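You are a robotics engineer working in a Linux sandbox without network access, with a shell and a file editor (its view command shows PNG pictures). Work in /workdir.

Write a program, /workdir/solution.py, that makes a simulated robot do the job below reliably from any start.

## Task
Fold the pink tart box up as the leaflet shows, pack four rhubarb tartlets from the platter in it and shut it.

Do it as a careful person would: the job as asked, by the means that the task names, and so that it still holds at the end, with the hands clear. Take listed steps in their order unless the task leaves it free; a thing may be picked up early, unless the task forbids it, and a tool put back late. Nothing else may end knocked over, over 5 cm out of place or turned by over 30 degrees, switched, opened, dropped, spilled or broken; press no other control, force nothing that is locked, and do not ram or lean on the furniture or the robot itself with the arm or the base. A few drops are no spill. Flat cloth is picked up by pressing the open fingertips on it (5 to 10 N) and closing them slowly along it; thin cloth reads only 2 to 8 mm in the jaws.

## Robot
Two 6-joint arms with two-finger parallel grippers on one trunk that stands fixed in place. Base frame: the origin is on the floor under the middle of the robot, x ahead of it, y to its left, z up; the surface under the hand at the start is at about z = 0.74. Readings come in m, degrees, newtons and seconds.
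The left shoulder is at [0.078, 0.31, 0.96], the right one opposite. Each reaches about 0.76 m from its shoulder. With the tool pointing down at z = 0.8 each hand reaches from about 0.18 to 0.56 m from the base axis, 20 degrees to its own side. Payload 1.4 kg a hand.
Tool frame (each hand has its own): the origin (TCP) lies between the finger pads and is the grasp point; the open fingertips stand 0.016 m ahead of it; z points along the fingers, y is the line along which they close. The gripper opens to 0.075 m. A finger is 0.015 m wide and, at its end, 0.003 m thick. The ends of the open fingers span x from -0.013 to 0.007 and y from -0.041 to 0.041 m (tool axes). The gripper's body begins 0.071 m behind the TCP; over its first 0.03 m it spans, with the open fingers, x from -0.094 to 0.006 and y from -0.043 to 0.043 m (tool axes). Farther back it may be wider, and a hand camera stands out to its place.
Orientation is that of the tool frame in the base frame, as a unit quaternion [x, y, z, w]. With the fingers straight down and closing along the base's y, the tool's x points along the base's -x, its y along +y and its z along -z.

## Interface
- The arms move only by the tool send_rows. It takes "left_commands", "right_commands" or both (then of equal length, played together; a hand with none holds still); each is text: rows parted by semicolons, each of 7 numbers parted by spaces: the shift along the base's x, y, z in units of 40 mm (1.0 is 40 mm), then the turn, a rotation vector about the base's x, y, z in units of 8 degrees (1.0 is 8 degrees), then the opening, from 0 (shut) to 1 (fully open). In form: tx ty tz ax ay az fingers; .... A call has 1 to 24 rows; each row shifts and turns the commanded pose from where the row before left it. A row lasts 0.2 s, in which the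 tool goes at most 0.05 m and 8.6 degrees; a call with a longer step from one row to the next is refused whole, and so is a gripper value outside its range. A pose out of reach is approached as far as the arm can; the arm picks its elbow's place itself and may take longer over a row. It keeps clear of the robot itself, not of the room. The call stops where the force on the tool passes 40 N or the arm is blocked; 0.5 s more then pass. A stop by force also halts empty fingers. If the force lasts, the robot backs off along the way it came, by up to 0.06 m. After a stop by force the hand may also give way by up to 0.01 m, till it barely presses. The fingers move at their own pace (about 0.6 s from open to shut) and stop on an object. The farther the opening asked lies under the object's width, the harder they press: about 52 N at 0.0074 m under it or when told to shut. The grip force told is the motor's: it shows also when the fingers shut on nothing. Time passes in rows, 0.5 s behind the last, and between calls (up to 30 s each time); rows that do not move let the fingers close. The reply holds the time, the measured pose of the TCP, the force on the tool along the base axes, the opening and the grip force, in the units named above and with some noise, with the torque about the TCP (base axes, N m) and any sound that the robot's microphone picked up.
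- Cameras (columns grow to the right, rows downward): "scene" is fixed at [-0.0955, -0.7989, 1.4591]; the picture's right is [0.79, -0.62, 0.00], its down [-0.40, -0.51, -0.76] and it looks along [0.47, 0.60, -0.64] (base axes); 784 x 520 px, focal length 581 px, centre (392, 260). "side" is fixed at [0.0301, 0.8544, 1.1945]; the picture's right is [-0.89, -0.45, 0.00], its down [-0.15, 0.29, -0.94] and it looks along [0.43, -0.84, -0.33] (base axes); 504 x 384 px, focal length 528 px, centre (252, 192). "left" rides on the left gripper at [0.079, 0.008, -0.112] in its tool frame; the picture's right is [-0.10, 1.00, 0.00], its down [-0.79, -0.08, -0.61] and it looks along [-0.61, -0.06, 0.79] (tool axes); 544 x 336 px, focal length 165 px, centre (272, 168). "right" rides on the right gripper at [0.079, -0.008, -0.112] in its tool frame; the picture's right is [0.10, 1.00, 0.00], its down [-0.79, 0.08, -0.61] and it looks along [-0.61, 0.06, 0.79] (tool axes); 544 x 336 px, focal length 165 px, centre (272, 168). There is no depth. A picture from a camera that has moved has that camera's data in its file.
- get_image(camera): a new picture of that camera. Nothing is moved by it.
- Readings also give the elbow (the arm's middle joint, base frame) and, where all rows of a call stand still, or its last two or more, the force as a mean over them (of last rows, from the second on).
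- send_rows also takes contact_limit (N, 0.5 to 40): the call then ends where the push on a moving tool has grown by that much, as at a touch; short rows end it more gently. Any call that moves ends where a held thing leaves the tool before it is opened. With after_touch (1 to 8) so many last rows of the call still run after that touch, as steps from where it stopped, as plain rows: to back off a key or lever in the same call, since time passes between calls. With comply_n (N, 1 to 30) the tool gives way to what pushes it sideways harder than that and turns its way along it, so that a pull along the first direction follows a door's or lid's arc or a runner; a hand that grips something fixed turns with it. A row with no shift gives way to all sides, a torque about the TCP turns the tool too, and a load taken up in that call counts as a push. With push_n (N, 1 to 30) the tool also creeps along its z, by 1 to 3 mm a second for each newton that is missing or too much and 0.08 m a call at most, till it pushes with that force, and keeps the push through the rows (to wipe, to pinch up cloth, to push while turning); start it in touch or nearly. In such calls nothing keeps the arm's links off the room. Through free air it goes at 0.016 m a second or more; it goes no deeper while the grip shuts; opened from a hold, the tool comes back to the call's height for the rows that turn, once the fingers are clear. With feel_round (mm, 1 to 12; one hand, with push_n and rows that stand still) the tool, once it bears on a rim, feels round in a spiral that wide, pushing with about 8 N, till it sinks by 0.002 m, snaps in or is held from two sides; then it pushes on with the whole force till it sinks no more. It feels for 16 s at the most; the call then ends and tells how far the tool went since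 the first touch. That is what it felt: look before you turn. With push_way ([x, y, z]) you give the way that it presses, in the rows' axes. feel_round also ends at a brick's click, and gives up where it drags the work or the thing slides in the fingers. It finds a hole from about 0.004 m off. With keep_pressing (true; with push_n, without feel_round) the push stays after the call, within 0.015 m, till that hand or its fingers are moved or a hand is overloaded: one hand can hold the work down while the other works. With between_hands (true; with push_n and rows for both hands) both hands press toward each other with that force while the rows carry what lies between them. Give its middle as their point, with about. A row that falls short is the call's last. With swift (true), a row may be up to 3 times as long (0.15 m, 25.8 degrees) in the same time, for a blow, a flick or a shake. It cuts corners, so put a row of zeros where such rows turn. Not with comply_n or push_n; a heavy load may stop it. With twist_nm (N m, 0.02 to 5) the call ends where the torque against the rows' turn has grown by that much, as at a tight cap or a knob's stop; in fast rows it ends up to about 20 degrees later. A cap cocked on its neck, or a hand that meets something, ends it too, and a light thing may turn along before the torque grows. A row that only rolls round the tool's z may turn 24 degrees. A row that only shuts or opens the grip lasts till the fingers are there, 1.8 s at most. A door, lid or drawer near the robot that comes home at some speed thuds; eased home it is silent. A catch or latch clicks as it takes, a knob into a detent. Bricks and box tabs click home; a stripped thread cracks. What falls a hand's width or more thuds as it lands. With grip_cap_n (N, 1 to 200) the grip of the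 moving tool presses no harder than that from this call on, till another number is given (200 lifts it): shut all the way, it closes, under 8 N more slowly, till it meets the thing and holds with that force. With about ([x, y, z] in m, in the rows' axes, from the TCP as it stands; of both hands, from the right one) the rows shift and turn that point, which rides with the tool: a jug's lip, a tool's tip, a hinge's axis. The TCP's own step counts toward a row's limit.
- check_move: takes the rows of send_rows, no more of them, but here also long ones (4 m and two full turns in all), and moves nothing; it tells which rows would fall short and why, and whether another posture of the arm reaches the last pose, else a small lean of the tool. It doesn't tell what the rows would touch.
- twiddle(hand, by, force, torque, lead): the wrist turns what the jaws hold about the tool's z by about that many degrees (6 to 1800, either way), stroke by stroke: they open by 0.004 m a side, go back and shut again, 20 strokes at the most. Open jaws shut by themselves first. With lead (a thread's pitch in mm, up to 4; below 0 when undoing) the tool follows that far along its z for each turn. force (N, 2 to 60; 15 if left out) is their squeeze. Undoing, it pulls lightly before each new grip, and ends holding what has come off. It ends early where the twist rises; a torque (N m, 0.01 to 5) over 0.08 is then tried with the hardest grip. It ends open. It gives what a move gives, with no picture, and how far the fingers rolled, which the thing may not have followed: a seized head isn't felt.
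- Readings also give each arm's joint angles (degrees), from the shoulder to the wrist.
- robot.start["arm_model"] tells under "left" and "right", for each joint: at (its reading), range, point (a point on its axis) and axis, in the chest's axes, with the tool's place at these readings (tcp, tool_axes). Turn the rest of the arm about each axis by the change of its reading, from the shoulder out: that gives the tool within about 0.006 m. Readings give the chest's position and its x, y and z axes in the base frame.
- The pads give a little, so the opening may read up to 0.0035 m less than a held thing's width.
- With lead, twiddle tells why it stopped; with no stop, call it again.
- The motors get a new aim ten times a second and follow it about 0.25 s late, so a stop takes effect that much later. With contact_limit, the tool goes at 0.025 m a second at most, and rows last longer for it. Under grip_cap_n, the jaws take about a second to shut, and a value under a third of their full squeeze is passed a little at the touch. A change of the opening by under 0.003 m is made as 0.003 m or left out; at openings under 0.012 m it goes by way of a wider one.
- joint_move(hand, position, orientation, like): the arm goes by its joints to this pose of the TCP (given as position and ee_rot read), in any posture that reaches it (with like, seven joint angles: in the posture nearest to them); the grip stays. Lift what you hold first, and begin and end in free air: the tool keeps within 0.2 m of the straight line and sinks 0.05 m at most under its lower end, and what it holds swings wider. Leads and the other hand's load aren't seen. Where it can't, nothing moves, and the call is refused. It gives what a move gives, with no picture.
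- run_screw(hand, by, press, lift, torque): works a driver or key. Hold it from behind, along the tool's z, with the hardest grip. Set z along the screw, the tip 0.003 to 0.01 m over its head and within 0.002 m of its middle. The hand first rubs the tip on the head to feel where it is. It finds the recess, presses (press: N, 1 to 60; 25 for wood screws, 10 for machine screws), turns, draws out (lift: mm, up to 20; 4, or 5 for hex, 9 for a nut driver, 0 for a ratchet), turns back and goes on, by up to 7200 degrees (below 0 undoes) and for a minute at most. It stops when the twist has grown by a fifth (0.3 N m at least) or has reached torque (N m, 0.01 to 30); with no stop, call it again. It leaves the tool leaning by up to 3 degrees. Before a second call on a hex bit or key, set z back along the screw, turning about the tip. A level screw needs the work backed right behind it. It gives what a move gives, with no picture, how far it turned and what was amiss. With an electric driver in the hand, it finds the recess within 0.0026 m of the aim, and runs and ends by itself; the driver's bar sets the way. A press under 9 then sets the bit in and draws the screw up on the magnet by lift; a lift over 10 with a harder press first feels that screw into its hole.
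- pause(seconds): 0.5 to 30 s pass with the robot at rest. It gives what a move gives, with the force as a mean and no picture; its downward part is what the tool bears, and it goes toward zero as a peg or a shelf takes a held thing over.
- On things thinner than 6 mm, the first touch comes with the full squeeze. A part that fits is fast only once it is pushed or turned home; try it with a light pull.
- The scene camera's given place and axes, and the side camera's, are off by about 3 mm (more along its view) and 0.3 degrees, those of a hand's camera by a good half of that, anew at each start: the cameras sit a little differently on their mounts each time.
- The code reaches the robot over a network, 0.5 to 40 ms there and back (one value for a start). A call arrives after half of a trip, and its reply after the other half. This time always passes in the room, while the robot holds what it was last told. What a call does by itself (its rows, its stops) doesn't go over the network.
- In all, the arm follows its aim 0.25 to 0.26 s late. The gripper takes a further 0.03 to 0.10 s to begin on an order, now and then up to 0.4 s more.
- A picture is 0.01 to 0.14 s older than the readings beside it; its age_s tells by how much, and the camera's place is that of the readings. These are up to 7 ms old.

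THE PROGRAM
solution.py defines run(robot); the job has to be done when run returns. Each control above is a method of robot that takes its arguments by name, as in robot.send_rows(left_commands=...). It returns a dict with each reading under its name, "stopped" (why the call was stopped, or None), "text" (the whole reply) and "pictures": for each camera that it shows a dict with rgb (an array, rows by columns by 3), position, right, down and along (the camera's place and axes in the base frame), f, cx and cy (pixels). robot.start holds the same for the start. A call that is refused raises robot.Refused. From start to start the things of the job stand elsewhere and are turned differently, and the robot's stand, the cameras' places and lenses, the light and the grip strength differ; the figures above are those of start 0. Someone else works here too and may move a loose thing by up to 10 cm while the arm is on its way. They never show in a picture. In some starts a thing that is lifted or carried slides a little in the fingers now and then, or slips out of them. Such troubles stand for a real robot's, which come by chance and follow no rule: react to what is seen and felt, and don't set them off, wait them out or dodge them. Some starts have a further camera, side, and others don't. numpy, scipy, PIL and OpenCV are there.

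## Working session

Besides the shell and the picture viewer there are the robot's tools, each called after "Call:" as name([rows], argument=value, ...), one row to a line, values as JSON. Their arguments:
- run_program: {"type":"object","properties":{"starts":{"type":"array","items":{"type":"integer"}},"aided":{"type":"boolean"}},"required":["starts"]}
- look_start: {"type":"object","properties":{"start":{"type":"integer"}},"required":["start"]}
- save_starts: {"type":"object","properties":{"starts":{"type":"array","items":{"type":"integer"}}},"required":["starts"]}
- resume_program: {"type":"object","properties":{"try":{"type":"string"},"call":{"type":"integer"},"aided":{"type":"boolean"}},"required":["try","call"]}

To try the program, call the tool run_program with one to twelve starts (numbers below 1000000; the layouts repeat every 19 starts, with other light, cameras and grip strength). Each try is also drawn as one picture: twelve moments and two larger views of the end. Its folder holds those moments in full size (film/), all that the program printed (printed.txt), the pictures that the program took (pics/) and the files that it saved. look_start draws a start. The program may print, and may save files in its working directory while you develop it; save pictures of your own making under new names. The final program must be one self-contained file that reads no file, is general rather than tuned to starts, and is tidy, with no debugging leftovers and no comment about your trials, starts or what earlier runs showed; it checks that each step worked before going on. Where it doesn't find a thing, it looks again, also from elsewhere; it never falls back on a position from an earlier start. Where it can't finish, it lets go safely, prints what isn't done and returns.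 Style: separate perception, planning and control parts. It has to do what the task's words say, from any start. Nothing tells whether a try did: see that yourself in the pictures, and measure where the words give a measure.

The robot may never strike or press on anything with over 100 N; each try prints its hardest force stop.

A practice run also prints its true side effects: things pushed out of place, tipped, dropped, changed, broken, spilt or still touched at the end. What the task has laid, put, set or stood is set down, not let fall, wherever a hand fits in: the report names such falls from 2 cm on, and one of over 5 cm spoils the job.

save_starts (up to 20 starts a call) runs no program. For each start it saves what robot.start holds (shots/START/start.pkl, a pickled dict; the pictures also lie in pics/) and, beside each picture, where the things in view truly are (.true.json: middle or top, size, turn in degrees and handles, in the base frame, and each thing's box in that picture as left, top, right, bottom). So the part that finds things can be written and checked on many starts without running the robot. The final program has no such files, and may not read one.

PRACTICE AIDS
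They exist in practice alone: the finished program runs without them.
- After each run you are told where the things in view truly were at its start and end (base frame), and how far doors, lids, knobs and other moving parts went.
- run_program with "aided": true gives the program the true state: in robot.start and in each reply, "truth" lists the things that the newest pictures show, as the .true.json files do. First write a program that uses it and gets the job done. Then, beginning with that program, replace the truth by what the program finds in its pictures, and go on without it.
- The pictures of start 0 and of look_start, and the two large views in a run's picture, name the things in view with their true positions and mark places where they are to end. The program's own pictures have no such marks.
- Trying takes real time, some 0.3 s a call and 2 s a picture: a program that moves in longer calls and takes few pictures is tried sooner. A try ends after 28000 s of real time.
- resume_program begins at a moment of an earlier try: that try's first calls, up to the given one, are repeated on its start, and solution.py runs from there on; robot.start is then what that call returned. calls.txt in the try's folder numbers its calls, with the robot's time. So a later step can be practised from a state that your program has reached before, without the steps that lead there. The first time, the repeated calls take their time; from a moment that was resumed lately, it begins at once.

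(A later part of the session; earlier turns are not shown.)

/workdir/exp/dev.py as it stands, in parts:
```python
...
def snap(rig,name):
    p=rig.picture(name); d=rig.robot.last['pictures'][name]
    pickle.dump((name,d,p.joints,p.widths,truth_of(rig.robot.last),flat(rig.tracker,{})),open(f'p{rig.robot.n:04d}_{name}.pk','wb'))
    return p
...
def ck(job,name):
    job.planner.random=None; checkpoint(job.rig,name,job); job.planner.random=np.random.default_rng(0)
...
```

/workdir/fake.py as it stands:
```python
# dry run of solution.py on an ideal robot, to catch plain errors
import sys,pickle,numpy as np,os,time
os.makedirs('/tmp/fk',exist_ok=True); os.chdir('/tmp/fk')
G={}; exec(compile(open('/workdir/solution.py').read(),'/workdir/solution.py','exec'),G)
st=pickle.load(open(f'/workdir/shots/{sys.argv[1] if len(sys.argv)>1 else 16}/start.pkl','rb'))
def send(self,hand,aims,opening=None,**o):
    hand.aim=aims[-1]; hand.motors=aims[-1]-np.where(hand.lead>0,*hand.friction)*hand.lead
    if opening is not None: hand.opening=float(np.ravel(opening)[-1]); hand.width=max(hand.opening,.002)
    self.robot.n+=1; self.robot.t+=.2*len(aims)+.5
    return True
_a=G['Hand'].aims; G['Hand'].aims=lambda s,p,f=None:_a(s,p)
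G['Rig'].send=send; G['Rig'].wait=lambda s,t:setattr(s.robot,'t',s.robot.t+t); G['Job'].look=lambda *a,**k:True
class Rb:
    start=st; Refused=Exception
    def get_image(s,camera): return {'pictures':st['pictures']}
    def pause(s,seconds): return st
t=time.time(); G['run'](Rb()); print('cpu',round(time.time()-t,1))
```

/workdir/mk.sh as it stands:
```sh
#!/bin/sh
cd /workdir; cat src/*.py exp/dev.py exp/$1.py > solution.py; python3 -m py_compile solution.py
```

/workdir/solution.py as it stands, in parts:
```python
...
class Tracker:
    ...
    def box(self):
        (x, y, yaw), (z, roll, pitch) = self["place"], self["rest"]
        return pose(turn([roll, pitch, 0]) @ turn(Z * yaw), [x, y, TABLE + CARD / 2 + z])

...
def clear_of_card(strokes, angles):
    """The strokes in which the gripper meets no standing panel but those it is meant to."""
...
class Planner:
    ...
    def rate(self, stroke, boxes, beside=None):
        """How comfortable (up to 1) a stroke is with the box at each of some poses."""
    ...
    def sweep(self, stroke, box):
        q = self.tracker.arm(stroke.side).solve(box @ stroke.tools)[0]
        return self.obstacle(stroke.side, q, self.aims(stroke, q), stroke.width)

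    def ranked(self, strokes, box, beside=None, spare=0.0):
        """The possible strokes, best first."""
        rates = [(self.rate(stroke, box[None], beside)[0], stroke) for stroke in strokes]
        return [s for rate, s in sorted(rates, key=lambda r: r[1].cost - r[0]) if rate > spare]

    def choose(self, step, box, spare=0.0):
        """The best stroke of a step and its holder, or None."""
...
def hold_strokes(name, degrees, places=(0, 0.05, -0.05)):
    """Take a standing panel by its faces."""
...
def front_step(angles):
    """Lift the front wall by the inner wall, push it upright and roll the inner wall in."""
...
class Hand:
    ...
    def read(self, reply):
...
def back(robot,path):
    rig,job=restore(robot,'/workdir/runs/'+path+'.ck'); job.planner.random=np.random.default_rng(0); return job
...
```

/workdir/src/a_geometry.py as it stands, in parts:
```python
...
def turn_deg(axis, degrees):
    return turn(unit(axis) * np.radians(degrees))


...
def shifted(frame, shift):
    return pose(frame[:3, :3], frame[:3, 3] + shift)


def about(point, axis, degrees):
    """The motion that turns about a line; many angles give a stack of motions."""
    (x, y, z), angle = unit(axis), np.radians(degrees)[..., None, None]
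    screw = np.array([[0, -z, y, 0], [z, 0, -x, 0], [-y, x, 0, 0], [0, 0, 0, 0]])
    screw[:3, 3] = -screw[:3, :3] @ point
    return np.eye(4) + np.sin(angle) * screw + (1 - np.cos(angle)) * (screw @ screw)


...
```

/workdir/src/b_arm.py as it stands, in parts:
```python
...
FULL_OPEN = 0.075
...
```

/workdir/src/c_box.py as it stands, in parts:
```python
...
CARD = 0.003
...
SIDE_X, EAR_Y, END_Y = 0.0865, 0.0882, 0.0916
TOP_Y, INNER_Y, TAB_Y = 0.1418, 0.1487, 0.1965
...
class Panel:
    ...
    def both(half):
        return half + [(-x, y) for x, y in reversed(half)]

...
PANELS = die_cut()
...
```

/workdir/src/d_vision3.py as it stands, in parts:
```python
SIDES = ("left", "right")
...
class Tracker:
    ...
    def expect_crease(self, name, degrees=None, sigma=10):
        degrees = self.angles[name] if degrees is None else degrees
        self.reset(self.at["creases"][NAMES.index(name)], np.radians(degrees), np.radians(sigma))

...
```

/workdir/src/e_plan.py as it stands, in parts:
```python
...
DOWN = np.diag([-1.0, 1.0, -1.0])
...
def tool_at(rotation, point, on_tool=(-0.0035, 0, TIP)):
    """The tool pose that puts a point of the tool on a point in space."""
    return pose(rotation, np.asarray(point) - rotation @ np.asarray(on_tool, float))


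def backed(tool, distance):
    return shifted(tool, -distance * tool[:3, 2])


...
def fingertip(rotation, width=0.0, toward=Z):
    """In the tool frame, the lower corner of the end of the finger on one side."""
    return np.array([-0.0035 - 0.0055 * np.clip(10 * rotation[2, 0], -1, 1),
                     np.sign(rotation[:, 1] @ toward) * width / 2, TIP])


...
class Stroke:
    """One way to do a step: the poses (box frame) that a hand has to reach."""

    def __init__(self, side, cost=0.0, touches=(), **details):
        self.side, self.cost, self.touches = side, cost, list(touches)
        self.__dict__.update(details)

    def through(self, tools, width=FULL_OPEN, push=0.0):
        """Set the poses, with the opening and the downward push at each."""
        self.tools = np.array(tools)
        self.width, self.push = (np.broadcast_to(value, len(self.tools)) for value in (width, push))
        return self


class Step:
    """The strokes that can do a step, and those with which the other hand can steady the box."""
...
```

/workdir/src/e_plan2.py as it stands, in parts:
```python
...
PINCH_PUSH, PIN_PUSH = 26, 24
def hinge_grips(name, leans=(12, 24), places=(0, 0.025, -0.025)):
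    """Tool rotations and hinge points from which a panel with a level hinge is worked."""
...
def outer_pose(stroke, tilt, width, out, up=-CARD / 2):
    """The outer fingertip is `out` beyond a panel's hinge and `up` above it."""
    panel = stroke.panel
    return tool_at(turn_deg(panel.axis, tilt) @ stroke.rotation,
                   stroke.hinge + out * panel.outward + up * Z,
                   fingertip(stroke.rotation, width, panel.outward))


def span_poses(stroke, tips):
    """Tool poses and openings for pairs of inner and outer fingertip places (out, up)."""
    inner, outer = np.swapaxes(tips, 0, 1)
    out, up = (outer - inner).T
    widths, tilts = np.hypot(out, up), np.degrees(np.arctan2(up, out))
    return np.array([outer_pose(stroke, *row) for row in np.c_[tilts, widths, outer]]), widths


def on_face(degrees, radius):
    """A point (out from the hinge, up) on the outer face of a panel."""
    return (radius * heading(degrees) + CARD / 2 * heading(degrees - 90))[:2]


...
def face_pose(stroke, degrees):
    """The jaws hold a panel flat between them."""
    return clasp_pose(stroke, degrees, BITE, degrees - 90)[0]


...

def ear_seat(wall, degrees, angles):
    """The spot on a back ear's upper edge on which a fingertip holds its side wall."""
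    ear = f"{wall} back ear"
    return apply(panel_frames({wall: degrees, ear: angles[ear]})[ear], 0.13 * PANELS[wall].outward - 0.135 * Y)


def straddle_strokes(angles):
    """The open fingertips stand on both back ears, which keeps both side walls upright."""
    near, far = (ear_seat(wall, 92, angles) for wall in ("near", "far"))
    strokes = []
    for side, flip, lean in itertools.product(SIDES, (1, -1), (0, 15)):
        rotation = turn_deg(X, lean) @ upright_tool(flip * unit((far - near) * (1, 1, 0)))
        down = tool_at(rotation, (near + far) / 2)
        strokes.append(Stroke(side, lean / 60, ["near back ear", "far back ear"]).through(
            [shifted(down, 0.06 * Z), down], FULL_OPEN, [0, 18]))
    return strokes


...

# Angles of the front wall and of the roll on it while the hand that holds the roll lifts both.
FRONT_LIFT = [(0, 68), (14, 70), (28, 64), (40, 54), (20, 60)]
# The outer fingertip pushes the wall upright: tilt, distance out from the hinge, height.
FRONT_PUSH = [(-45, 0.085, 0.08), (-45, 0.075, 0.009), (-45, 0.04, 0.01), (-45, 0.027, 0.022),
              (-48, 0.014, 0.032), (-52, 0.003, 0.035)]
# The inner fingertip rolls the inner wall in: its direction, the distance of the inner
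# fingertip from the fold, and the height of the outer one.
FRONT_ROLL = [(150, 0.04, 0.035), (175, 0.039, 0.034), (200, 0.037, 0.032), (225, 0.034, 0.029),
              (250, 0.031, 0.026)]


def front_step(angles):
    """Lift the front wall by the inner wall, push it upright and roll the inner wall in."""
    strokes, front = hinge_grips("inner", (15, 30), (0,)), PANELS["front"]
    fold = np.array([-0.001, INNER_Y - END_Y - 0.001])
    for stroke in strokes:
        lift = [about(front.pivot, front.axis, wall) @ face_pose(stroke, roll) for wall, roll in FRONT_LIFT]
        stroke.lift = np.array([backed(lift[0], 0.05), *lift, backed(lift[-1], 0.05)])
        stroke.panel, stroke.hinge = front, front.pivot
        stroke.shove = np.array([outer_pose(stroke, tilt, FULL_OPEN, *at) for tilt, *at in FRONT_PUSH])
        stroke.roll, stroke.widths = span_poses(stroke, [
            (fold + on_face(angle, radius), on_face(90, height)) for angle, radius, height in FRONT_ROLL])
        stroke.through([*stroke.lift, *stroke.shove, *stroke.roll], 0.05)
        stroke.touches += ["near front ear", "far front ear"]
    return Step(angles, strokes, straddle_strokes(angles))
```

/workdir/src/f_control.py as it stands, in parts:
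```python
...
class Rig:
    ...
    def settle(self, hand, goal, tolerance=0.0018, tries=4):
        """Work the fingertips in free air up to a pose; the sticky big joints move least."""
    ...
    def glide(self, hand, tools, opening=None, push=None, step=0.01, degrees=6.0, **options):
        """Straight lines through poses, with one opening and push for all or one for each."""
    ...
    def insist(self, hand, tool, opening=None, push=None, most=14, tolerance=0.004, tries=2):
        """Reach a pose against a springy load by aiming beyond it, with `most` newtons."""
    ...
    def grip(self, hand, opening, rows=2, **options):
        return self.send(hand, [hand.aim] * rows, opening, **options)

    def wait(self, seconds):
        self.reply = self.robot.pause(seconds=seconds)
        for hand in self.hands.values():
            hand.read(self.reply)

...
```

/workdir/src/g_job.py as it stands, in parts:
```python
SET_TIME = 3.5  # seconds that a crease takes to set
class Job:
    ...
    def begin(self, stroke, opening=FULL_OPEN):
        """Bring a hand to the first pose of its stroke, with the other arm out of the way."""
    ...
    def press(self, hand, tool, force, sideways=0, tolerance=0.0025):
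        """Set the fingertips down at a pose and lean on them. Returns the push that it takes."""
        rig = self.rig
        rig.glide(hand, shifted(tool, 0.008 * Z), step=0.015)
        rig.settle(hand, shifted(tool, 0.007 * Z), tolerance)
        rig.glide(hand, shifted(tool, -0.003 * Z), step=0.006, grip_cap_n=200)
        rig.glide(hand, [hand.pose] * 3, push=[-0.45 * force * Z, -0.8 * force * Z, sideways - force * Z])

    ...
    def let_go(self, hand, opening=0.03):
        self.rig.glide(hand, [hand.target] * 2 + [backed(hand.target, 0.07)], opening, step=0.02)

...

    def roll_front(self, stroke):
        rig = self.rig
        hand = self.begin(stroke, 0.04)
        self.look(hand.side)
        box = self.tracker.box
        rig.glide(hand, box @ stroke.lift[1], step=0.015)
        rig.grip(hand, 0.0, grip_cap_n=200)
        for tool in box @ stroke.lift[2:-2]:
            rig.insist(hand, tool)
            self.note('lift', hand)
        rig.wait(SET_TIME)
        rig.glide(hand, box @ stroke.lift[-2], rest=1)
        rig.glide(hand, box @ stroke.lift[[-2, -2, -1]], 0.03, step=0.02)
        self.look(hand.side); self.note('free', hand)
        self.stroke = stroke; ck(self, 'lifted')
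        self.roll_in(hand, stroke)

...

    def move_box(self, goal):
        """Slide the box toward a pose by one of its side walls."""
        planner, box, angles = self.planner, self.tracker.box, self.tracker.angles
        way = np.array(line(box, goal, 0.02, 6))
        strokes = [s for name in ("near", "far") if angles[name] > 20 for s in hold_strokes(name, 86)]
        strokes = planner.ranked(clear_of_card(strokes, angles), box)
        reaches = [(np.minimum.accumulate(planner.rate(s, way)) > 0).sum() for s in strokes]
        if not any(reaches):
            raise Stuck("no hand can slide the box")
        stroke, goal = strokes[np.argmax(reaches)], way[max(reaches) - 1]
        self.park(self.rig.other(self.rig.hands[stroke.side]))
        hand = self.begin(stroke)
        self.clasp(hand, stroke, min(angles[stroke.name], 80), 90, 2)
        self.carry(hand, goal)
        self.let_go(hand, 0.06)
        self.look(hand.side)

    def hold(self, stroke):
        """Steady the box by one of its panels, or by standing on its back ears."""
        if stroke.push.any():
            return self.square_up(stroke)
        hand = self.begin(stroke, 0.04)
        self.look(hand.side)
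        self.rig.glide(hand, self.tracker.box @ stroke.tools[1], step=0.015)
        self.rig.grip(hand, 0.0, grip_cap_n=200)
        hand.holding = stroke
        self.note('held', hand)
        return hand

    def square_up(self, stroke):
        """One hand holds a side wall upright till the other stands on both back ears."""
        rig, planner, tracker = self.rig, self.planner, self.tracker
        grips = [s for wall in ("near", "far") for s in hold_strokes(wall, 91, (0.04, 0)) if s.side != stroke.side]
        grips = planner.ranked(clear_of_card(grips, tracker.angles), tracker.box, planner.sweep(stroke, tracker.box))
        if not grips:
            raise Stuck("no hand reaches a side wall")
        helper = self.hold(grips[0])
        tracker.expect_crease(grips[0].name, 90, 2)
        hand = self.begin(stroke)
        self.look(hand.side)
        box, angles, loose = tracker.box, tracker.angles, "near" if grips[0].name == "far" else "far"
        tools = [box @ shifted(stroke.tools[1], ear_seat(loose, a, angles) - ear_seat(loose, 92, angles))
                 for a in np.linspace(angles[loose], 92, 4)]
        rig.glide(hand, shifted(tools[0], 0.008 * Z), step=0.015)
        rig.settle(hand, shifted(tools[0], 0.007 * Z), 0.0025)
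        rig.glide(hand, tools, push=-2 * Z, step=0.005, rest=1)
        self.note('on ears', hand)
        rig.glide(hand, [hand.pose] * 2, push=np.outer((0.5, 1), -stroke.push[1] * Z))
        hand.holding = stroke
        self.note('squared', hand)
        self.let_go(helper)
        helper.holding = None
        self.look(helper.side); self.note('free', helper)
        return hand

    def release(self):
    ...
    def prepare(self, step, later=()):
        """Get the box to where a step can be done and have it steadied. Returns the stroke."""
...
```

Call:
resume_program(try="runs/048_start16", call=270, aided=true)

```text
start 16: the program crashed; ended at 522 s after 0 calls; force stops 0; side effects: none; picture: runs/056_start16/film.png
truly, at the start (base frame, m): pink tart box middle [0.365, -0.046, 0.741], turned -169.0 degrees; rhubarb tartlet middle [0.386, 0.232, 0.76], turned -79.0 degrees; pink tart box inside top [0.365, -0.047, 0.743], turned -169.0 degrees; rhubarb tartlet middle [0.37, 0.319, 0.76], turned -42.0 degrees; rhubarb tartlet middle [0.294, 0.215, 0.76], turned -5.0 degrees; rhubarb tartlet middle [0.278, 0.302, 0.76], turned 32.0 degrees; pink tart box right front ear middle [0.233, 0.049, 0.741], turned to -0.0 degrees (shut 90.0, open 0.0); pink tart box front wall middle [0.343, 0.069, 0.741], turned to -0.0 degrees (shut 90.0, open 0.0); pink tart box wall top middle [0.338, 0.097, 0.741], turned to -0.0 degrees (shut 90.0, open 0.0); pink tart box inner wall middle [0.333, 0.124, 0.741], turned to 0.0 degrees (shut 90.0, open 0.0); pink tart box right side middle [0.255, -0.066, 0.741], turned to 0.0 degrees (shut 90.0, open 0.0); platter middle [0.332, 0.267, 0.744], turned 101.0 degrees; pink tart box left front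 ear middle [0.453, 0.09, 0.741], turned to -0.0 degrees (shut 90.0, open 0.0); pink tart box left side middle [0.474, -0.025, 0.741], turned to 0.0 degrees (shut 90.0, open 0.0); pink tart box right back ear middle [0.276, -0.18, 0.741], turned to 0.0 degrees (shut 90.0, open 0.0); pink tart box back wall middle [0.386, -0.161, 0.741], turned to -0.0 degrees (shut 90.0, open 0.0)
truly, at the end (base frame, m): pink tart box middle [0.398, -0.159, 0.742], turned -165.0 degrees; rhubarb tartlet middle [0.386, 0.232, 0.76], turned -79.0 degrees; pink tart box inside top [0.398, -0.161, 0.743], turned -165.0 degrees; rhubarb tartlet middle [0.37, 0.319, 0.76], turned -42.0 degrees; rhubarb tartlet middle [0.294, 0.215, 0.76], turned -5.0 degrees; rhubarb tartlet middle [0.278, 0.302, 0.76], turned 32.0 degrees; pink tart box right front ear middle [0.313, -0.086, 0.772], turned to 80.9 degrees (shut 90.0, open 0.0); pink tart box inner wall middle [0.356, -0.006, 0.764], turned to 63.1 degrees (shut 90.0, open 0.0); pink tart box left front ear middle [0.435, -0.053, 0.772], turned to 81.9 degrees (shut 90.0, open 0.0); pink tart box right side middle [0.31, -0.183, 0.766], turned to 78.7 degrees (shut 90.0, open 0.0); pink tart box wall top middle [0.36, -0.019, 0.742], turned to 1.5 degrees (shut 90.0, open 0.0); pink tart box front wall middle [0.367, -0.046, 0.742], turned to 0.0 degrees (shut 90.0, open 0.0); pink tart box right back ear middle [0.36, -0.265, 0.771], turned to 81.8 degrees (shut 90.0, open 0.0); pink tart box left side middle [0.487, -0.135, 0.766], turned to 76.9 degrees (shut 90.0, open 0.0); pink tart box left back ear middle [0.485, -0.231, 0.772], turned to 81.4 degrees (shut 90.0, open 0.0); pink tart box back wall middle [0.429, -0.272, 0.742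], turned to -0.0 degrees (shut 90.0, open 0.0)
truly, parts that move: pink tart box right front ear turns from 90 (shut) to 0 (open) degrees: -0 at the start, -0 to 80.9 on the way, 80.9 at the end; pink tart box front wall turns from 90 (shut) to 0 (open) degrees: -0 at the start, -0 to -0 on the way, 0 at the end; pink tart box wall top turns from 90 (shut) to 0 (open) degrees: -0 at the start, -0 to 1.5 on the way, 1.5 at the end; pink tart box inner wall turns from 90 (shut) to 0 (open) degrees: 0 at the start, 0 to 63.1 on the way, 63.1 at the end; pink tart box right side turns from 90 (shut) to 0 (open) degrees: 0 at the start, 0 to 78.7 on the way, 78.7 at the end; pink tart box left front ear turns from 90 (shut) to 0 (open) degrees: -0 at the start, -0 to 81.9 on the way, 81.9 at the end; pink tart box left side turns from 90 (shut) to 0 (open) degrees: 0 at the start, 0 to 76.9 on the way, 76.9 at the end; pink tart box right back ear turns from 90 (shut) to 0 (open) degrees: 0 at the start, 0 to 81.8 on the way, 81.8 at the end
Traceback (most recent call last):
  File "solution.py", line 1650, in run
    fr=job.prepare(front_step(A())); print(short(A()))
  File "solution.py", line 1521, in prepare
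    self.hold(choice[1])
    ~~~~~~~~~^^^^^^^^^^^
  File "solution.py", line 1462, in hold
    return self.square_up(stroke)
           ~~~~~~~~~~~~~~^^^^^^^^
  File "solution.py", line 1477, in square_up
    raise Stuck("no hand reaches a side wall")
<run_path>.Stuck: no hand reaches a side wall
```

```bash
cd /workdir && cat > t20.py <<'E'
exec(open('solution.py').read())
job=back(None,'048_start16/ears'); P=job.planner; A=job.tracker.angles; box=job.tracker.box
step=front_step(A); fr,st=P.choose(step,box,0.1); print(fr.side,st.side,st.tools[1][:3,0].round(2))
for st in P.ranked(step.holders,box):
  if st.side=='left': continue
  print('straddle',st.tools[1][:3,0].round(2), 'front ok',[round(P.rate(s,box[None],P.sweep(st,box))[0],1) for s in P.ranked(step.strokes,box) if s.side=='left'])
  for wall in ('near','far'):
    for s in hold_strokes(wall,91,(0.065,0.04,0)):
        r=P.rate(s,box[None])[0]
        if s.side=='left' and r>0: print('  ',wall,s.hinge[1],s.rotation[:,0].round(1),len(clear_of_card([s],A)),round(r,1),round(P.rate(s,box[None],P.sweep(st,box))[0],1))
E
python3 t20.py
```

```text
left right [-0. -1.  0.]
straddle [0. 1. 0.] front ok [np.float64(0.2), np.float64(-0.8), np.float64(0.9), np.float64(0.5)]
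   near 0.065 [0. 1. 0.] 1 0.5 0.3
   near 0.065 [ 0.   0.9 -0.3] 1 1.0 0.7
   near 0.04 [ 0.   0.9 -0.3] 1 1.0 0.4
   near 0.0 [ 0.   0.9 -0.3] 1 1.0 0.0
   near 0.065 [ 0.   0.8 -0.6] 1 1.0 1.0
   near 0.04 [ 0.   0.8 -0.6] 1 1.0 1.0
   near 0.0 [ 0.   0.8 -0.6] 1 1.0 0.7
   far 0.065 [ 0.   0.9 -0.3] 1 1.0 -0.6
   far 0.04 [ 0.   0.9 -0.3] 1 0.9 -0.9
   far 0.065 [ 0.   0.8 -0.6] 1 1.0 0.4
   far 0.04 [ 0.   0.8 -0.6] 1 1.0 -0.9
   far 0.0 [ 0.   0.8 -0.6] 1 1.0 -1.2
straddle [-0. -1.  0.] front ok [np.float64(1.0), np.float64(1.0), np.float64(1.0), np.float64(0.5)]
   near 0.065 [0. 1. 0.] 1 0.5 -2.1
   near 0.065 [ 0.   0.9 -0.3] 1 1.0 -0.5
   near 0.04 [ 0.   0.9 -0.3] 1 1.0 -1.4
   near 0.0 [ 0.   0.9 -0.3] 1 1.0 -1.6
   near 0.065 [ 0.   0.8 -0.6] 1 1.0 1.0
   near 0.04 [ 0.   0.8 -0.6] 1 1.0 -0.2
   near 0.0 [ 0.   0.8 -0.6] 1 1.0 -0.9
   far 0.065 [ 0.   0.9 -0.3] 1 1.0 -1.1
   far 0.04 [ 0.   0.9 -0.3] 1 0.9 -1.7
   far 0.065 [ 0.   0.8 -0.6] 1 1.0 1.0
   far 0.04 [ 0.   0.8 -0.6] 1 1.0 -0.5
   far 0.0 [ 0.   0.8 -0.6] 1 1.0 -2.0
straddle [0.   0.97 0.26] front ok [np.float64(1.0), np.float64(1.0), np.float64(1.0), np.float64(0.5)]
   near 0.065 [0. 1. 0.] 1 0.5 0.4
   near 0.065 [ 0.   0.9 -0.3] 1 1.0 1.0
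   near 0.04 [ 0.   0.9 -0.3] 1 1.0 1.0
   near 0.0 [ 0.   0.9 -0.3] 1 1.0 0.3
   near 0.065 [ 0.   0.8 -0.6] 1 1.0 1.0
   near 0.04 [ 0.   0.8 -0.6] 1 1.0 1.0
   near 0.0 [ 0.   0.8 -0.6] 1 1.0 1.0
   far 0.065 [ 0.   0.9 -0.3] 1 1.0 0.8
   far 0.04 [ 0.   0.9 -0.3] 1 0.9 -0.4
   far 0.065 [ 0.   0.8 -0.6] 1 1.0 1.0
   far 0.04 [ 0.   0.8 -0.6] 1 1.0 1.0
   far 0.0 [ 0.   0.8 -0.6] 1 1.0 -0.4
straddle [-0.   -0.97 -0.26] front ok [np.float64(1.0), np.float64(1.0), np.float64(1.0), np.float64(0.5)]
   near 0.065 [0. 1. 0.] 1 0.5 -2.1
   near 0.065 [ 0.   0.9 -0.3] 1 1.0 0.6
   near 0.04 [ 0.   0.9 -0.3] 1 1.0 -0.8
   near 0.0 [ 0.   0.9 -0.3] 1 1.0 -2.1
   near 0.065 [ 0.   0.8 -0.6] 1 1.0 1.0
   near 0.04 [ 0.   0.8 -0.6] 1 1.0 1.0
   near 0.0 [ 0.   0.8 -0.6] 1 1.0 -0.8
   far 0.065 [ 0.   0.9 -0.3] 1 1.0 0.1
   far 0.04 [ 0.   0.9 -0.3] 1 0.9 -1.4
   far 0.065 [ 0.   0.8 -0.6] 1 1.0 1.0
   far 0.04 [ 0.   0.8 -0.6] 1 1.0 0.8
   far 0.0 [ 0.   0.8 -0.6] 1 1.0 -1.4
```

```bash
cd /workdir && sed -i 's/hold_strokes(wall, 91, (0.04, 0))/hold_strokes(wall, 91, (0.065, 0.04))/' src/g_job.py && sed -i 's/itertools.product(SIDES, (1, -1), (0, 15)):/itertools.product(SIDES, (1, -1), (8, 16)):/' src/e_plan2.py && ./mk.sh e24 && python3 fake.py | cut -c1-100 | sed -n '1,6p;$p'
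```

```text
274 held -88,51,28 t-1.1 w2.0 F1,-1,-2 g0 b
277 on ears 0,-97,42 t0.2 w75.0 F0,0,-1 g0 b
278 squared 1,-100,41 t0.4 w75.0 F0,0,-1 g0 b
279 free -85,76,95 t-1.2 w30.0 F1,-1,-2 g0 b
N=90 F=77 top=2 in=63 flap=101 NF=81 NB=82 FF=82 FB=81 NW=91 FW=90
283 lift -2,145,39 t-5.7 w2.0 F1,-1,-2 g0 b
cpu 0.9
```

Call:
resume_program(try="runs/048_start16", call=270, aided=true)

```text
start 16: the program ran to its end; ended at 587 s after 53 calls; force stops 0; side effects: none; picture: runs/057_start16/film.png
truly, at the start (base frame, m): pink tart box middle [0.365, -0.046, 0.741], turned -169.0 degrees; rhubarb tartlet middle [0.386, 0.232, 0.76], turned -79.0 degrees; pink tart box inside top [0.365, -0.047, 0.743], turned -169.0 degrees; rhubarb tartlet middle [0.37, 0.319, 0.76], turned -42.0 degrees; rhubarb tartlet middle [0.294, 0.215, 0.76], turned -5.0 degrees; rhubarb tartlet middle [0.278, 0.302, 0.76], turned 32.0 degrees; pink tart box right front ear middle [0.233, 0.049, 0.741], turned to -0.0 degrees (shut 90.0, open 0.0); pink tart box front wall middle [0.343, 0.069, 0.741], turned to -0.0 degrees (shut 90.0, open 0.0); pink tart box wall top middle [0.338, 0.097, 0.741], turned to -0.0 degrees (shut 90.0, open 0.0); pink tart box inner wall middle [0.333, 0.124, 0.741], turned to 0.0 degrees (shut 90.0, open 0.0); pink tart box right side middle [0.255, -0.066, 0.741], turned to 0.0 degrees (shut 90.0, open 0.0); platter middle [0.332, 0.267, 0.744], turned 101.0 degrees; pink tart box left front ear middle [0.453, 0.09, 0.741], turned to -0.0 degrees (shut 90.0, open 0.0); pink tart box left side middle [0.474, -0.025, 0.741], turned to 0.0 degrees (shut 90.0, open 0.0); pink tart box right back ear middle [0.276, -0.18, 0.741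], turned to 0.0 degrees (shut 90.0, open 0.0); pink tart box back wall middle [0.386, -0.161, 0.741], turned to -0.0 degrees (shut 90.0, open 0.0)
truly, at the end (base frame, m): pink tart box middle [0.405, -0.169, 0.742], turned -163.0 degrees; rhubarb tartlet middle [0.386, 0.232, 0.76], turned -79.0 degrees; pink tart box inside top [0.405, -0.171, 0.743], turned -163.0 degrees; rhubarb tartlet middle [0.37, 0.319, 0.76], turned -42.0 degrees; rhubarb tartlet middle [0.294, 0.215, 0.76], turned -5.0 degrees; rhubarb tartlet middle [0.278, 0.302, 0.76], turned 32.0 degrees; pink tart box left front ear middle [0.438, -0.054, 0.772], turned to 65.8 degrees (shut 90.0, open 0.0); pink tart box inner wall middle [0.358, -0.018, 0.764], turned to 65.2 degrees (shut 90.0, open 0.0); pink tart box right front ear middle [0.317, -0.099, 0.772], turned to 80.9 degrees (shut 90.0, open 0.0); pink tart box front wall middle [0.37, -0.058, 0.741], turned to -0.0 degrees (shut 90.0, open 0.0); pink tart box wall top middle [0.362, -0.031, 0.742], turned to 1.1 degrees (shut 90.0, open 0.0); pink tart box left back ear middle [0.494, -0.238, 0.772], turned to 81.7 degrees (shut 90.0, open 0.0); pink tart box right back ear middle [0.371, -0.276, 0.771], turned to 82.0 degrees (shut 90.0, open 0.0); pink tart box back wall middle [0.44, -0.281, 0.742], turned to 0.1 degrees (shut 90.0, open 0.0); pink tart box left side middle [0.493, -0.142, 0.766], turned to 77.2 degrees (shut 90.0, open 0.0); pink tart box right side middle [0.318, -0.196, 0.766], turned to 78.8 degrees (shut 90.0, open 0.0)
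truly, parts that move: pink tart box right front ear turns from 90 (shut) to 0 (open) degrees: -0 at the start, -0 to 80.9 on the way, 80.9 at the end; pink tart box front wall turns from 90 (shut) to 0 (open) degrees: -0 at the start, -0.5 to 4.6 on the way, -0 at the end; pink tart box wall top turns from 90 (shut) to 0 (open) degrees: -0 at the start, -0 to 5.1 on the way, 1.1 at the end; pink tart box inner wall turns from 90 (shut) to 0 (open) degrees: 0 at the start, 0 to 80.5 on the way, 65.2 at the end; pink tart box right side turns from 90 (shut) to 0 (open) degrees: 0 at the start, 0 to 91.8 on the way, 78.8 at the end; pink tart box left front ear turns from 90 (shut) to 0 (open) degrees: -0 at the start, -0 to 81.9 on the way, 65.8 at the end; pink tart box left side turns from 90 (shut) to 0 (open) degrees: 0 at the start, 0 to 92.1 on the way, 77.2 at the end; pink tart box right back ear turns from 90 (shut) to 0 (open) degrees: 0 at the start, 0 to 85.8 on the way, 82 at the end
L0.5 275 held -85,51,32 t-1.0 w2.0 F-1,4,2 g59 b3,-1,1 N=90 in=63
L0.3 279 on ears 3,-95,42 t0.2 w74.5 F3,0,2 g0 b0,1,1 FB=84 F=92
280 squared 2,-96,41 t-0.0 w74.5 F0,0,15 g0 b0,1,1
L0.5 282 free -88,79,90 t-0.8 w29.9 F2,-3,-1 g0 b0,3,0
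N=91 F=92 top=1 in=63 flap=101 NF=81 NB=81 FF=82 FB=84 NW=91 FW=90
L0.3 288 lift -1,148,41 t-4.7 w2.0 F-3,4,-1 g59 b2,1,1 tilt3 in=77 fr=2 bk=3
290 lift -1,142,54 t3.4 w2.0 F-4,6,0 g59 b2,0,1 tilt6 in=80 top=5 bk=6
292 lift 0,139,62 t6.3 w2.0 F-4,8,-1 g59 b2,0,1 tilt7 fr=4 bk=7
L0.2 296 free -3,158,93 t-10.3 w30.2 F0,0,-1 g0 b0,4,1 tilt3 bk=3 in=63 top=2 fr=1
CHECKPOINT lifted call 296 t 562.5
300 shove 2,59,80 t-55.2 w74.5 F-1,-1,2 g0 b-1,-5,2 bk=0 FB=86 NB=86 in=65
CHECKPOINT shoved call 300 t 570.0
302 roll 3,60,74 t-53.7 w55.4 F-2,3,1 g0 b-1,-5,2
304 roll 4,58,56 t-36.5 w49.3 F-2,2,1 g0 b-1,-4,2
306 roll 3,57,43 t-22.7 w39.4 F-2,3,-1 g0 b-1,-4,2
308 roll 4,55,34 t-13.6 w28.4 F-2,4,-1 g0 b-1,-4,2
310 roll 4,61,29 t-11.0 w14.5 F-3,3,0 g0 b-1,-4,2
312 shut 4,61,29 t-11.0 w0.0 F-2,2,0 g40 b-1,-4,2
CHECKPOINT shut call 312 t 578.8
314 rock 1,81,9 t-6.2 w0.0 F0,-2,7 g40 b-1,-4,2
316 rock -2,83,6 t-10.6 w0.0 F2,-6,10 g39 b-1,-4,2 FF=80
318 rock -2,85,8 t-6.2 w0.0 F-2,1,6 g40 b-1,-4,2
L0.3 320 free 5,99,86 t-4.7 w40.0 F0,0,-1 g0 b1,0,0 FF=66
L0.4 CHECKPOINT rolled call 323 t 586.8
```

```bash
cd /workdir; python3 - <<'E'
s=open('src/e_plan2.py').read()
s=s.replace('''def ear_seat(''','''def pin_strokes(spots):
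    """The shut fingertips hold card down on the table."""
    strokes = []
    for side, spot, yaw, lean in itertools.product(SIDES, spots, range(-90, 91, 30), (0, 25, 50)):
        rotation = turn_deg(Z, yaw) @ DOWN @ turn_deg(Y, -lean)
        down = tool_at(rotation, (*spot, CARD / 2), fingertip(rotation))
        strokes.append(Stroke(side, 0.004 * lean, kind="pin").through(
            [shifted(down, 0.075 * Z), down], 0, [0, PIN_PUSH]))
    return strokes


def ear_seat(''',1).replace('["near back ear", "far back ear"]).through(','["near back ear", "far back ear"], kind="straddle").through(')
s=s[:s.index("# Angles of the front wall and of the roll on it")]+'''# Angles of the front wall and of the roll on it while the hand that holds the roll lifts both.
FRONT_LIFT = [(0, 68), (14, 70), (28, 64), (40, 54), (20, 60)]
# Ways of the outer fingertip (tilt, distance out from the hinge, height): from under the
# front wall till that stands, and from behind the half-raised wall till that stands.
FRONT_SHOVE = [(-45, 0.085, 0.08), (-45, 0.075, 0.009), (-45, 0.04, 0.01), (-45, 0.027, 0.022),
               (-45, 0.014, 0.032), (-45, 0.001, 0.035), (-45, 0.035, 0.035), (-45, 0.085, 0.08)]
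FRONT_PUSH = [(-6, 0.052, 0.11), (-6, 0.052, 0.034), (-6, 0.02, 0.034), (-12, 0.003, 0.034),
              (-52, 0.002, 0.035)]
# The inner fingertip rolls the inner wall in: its direction, the distance of the inner
# fingertip from the fold, and the height of the outer one.
FRONT_ROLL = [(150, 0.04, 0.035), (175, 0.039, 0.034), (200, 0.037, 0.032), (225, 0.034, 0.029),
              (250, 0.031, 0.026)]


def lift_step(angles):
    """Lift the front wall by the inner wall and push it upright from below."""
    strokes, front = hinge_grips("inner", (15, 30), (0,)), PANELS["front"]
    for stroke in strokes:
        lift = [about(front.pivot, front.axis, wall) @ face_pose(stroke, roll) for wall, roll in FRONT_LIFT]
        stroke.lift = np.array([backed(lift[0], 0.05), *lift, backed(lift[-1], 0.05)])
        stroke.panel, stroke.hinge = front, front.pivot
        stroke.shove = np.array([outer_pose(stroke, tilt, FULL_OPEN, *at) for tilt, *at in FRONT_SHOVE])
        stroke.through([*stroke.lift, *stroke.shove], 0.05)
    return Step(angles, strokes, pin_strokes([(0, -0.03)]))


def roll_step(angles):
    """Push the front wall upright and roll the inner wall in over the ears."""
    strokes, front = hinge_grips("front", (15, 30), (0,)), PANELS["front"]
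    fold = np.array([-0.001, INNER_Y - END_Y - 0.001])
    for stroke in strokes:
        stroke.shove = np.array([outer_pose(stroke, tilt, FULL_OPEN, *at) for tilt, *at in FRONT_PUSH])
        stroke.roll, stroke.widths = span_poses(stroke, [
            (fold + on_face(angle, radius), on_face(90, height)) for angle, radius, height in FRONT_ROLL])
        stroke.through([*stroke.shove, *stroke.roll], 0.05)
        stroke.touches += ["near front ear", "far front ear"]
    return Step(angles, strokes, straddle_strokes(angles))


'''
open('src/e_plan2.py','w').write(s)
s=open('src/e_plan.py').read()
s=s.replace('''    def __init__(self, side, cost=0.0, touches=(), **details):''','''    kind = "grip"

    def __init__(self, side, cost=0.0, touches=(), **details):''').replace('has to reach."""\n\n    kind','has to reach."""\n    kind')
open('src/e_plan.py','w').write(s)
s=open('src/g_job.py').read()
old=s[s.index("    def roll_front(self, stroke):"):s.index("    def move_box(self, goal):")]
new='''    def lift_front(self, stroke):
        rig = self.rig
        hand = self.begin(stroke, 0.04)
        self.look(hand.side)
        box = self.tracker.box
        rig.glide(hand, box @ stroke.lift[1], step=0.015)
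        rig.grip(hand, 0.0, grip_cap_n=200)
        for tool in box @ stroke.lift[2:-2]:
            rig.insist(hand, tool)
        self.note('lift', hand)
        rig.wait(SET_TIME)
        rig.glide(hand, box @ stroke.lift[-2], rest=1)
        rig.glide(hand, box @ stroke.lift[[-2, -2, -1]], 0.03, step=0.02)
        self.tracker.expect_crease("front", 20)
        self.look(hand.side)
        box = self.tracker.box
        rig.glide(hand, box @ stroke.shove[:2], FULL_OPEN, step=0.02, degrees=8)
        rig.settle(hand, box @ stroke.shove[1], 0.003)
        rig.glide(hand, box @ stroke.shove[2:-2], push=np.outer([2, 3, 2, 0], Z) - 5 * box[:3, 1], step=0.006, rest=1)
        rig.wait(SET_TIME); self.note('shove', hand)
        rig.glide(hand, box @ stroke.shove[-2:], step=0.015)
        self.tracker.expect_crease("front", 50)
        self.look(hand.side); self.note('free', hand)

    def roll_in(self, stroke):
        rig = self.rig
        hand = self.begin(stroke)
        self.look(hand.side)
        box = self.tracker.box
        inward = -box[:3, 1]
        rig.glide(hand, box @ stroke.shove[1], step=0.02)
        rig.glide(hand, box @ stroke.shove[2:4], push=4 * inward - 2 * Z, step=0.006, rest=1)
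        self.note('pushed', hand)
        rig.glide(hand, box @ stroke.shove[4], push=4 * inward - 1.5 * Z, step=0.006, rest=1)
        self.note('tilted', hand); self.stroke = stroke; ck(self, 'shoved')
        self.roll_on(hand, stroke)

    def roll_on(self, hand, stroke):
        rig, box = self.rig, self.tracker.box
        inward = -box[:3, 1]
        for tool, width, down in zip(box @ stroke.roll, stroke.widths, (1.5, 2, 3, 3, 3)):
            rig.glide(hand, tool, [width], 4 * inward - down * Z, step=0.005, degrees=4, rest=1)
            snap(rig, hand.side); self.note('roll', hand)
        rig.grip(hand, 0.0, grip_cap_n=200)
        snap(rig, hand.side); self.note('shut', hand); ck(self, 'shut')
        for tilt in (0, -6, 6):
            rig.glide(hand, box @ about(stroke.hinge + 0.025 * Z, X, tilt) @ stroke.roll[-1], push=-15 * Z, rest=1)
            snap(rig, hand.side); self.note('rock', hand)
        self.let_go(hand, 0.04)
        self.look(hand.side); self.note('free', hand)

'''
s=s.replace(old,new)
old=s[s.index("        if stroke.push.any():\n            return self.square_up"):s.index("        hand.holding = stroke\n        self.note('held'")]
new='''        if stroke.kind == "straddle":
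            return self.square_up(stroke)
        hand = self.begin(stroke, 0.0 if stroke.kind == "pin" else 0.04)
        self.look(hand.side)
        tool = self.tracker.box @ stroke.tools[1]
        if stroke.kind == "pin":
            self.press(hand, tool, stroke.push[1], tolerance=0.005)
        else:
            self.rig.glide(hand, tool, step=0.015)
            self.rig.grip(hand, 0.0, grip_cap_n=200)
'''
s=s.replace(old,new)
open('src/g_job.py','w').write(s)
E
cat > exp/e24.py <<'E'
def run(robot):
    job=back(robot,'048_start16/ears'); A=lambda: job.tracker.angles; rig=job.rig
    job.lift_front(job.prepare(lift_step(A()))); job.release(); ck(job,'lifted')
    job.roll_in(job.prepare(roll_step(A()))); job.release(); ck(job,'rolled')
E
./mk.sh e24 && python3 fake.py | cut -c1-100 | grep -v " roll"
```

```text
274 held 0,-30,-4 t0.1 w2.0 F0,0,-1 g0 b
280 lift 0,130,62 t4.0 w2.0 F1,-1,-2 g0 b
284 shove -3,66,59 t-44.7 w75.0 F1,-1,-2 g0 b
285 free -1,150,107 t-45.0 w75.0 F1,-1,-2 g0 b
CHECKPOINT lifted call 287 t 32.3
291 held -88,45,34 t-1.1 w2.0 F1,-1,-2 g0 b
294 on ears 1,-95,42 t-0.2 w75.0 F0,0,-1 g0 b
295 squared 2,-95,41 t-0.4 w75.0 F0,0,-1 g0 b
296 free -86,91,89 t-1.1 w30.0 F1,-1,-2 g0 b
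299 pushed 0,57,42 t-12.2 w75.0 F1,-1,-2 g0 b
300 tilted -1,71,63 t-52.0 w75.0 F1,-1,-2 g0 b
CHECKPOINT shoved call 300 t 63.199999999999996
312 shut -3,86,25 t-5.5 w2.0 F1,-1,-2 g0 b
CHECKPOINT shut call 312 t 70.8
314 rock -3,86,25 t-5.5 w2.0 F1,-1,-2 g0 b
316 rock 0,85,27 t-12.0 w2.0 F1,-1,-2 g0 b
318 rock -3,86,24 t0.5 w2.0 F1,-1,-2 g0 b
319 free -2,85,96 t0.3 w40.0 F1,-1,-2 g0 b
cpu 1.1
```

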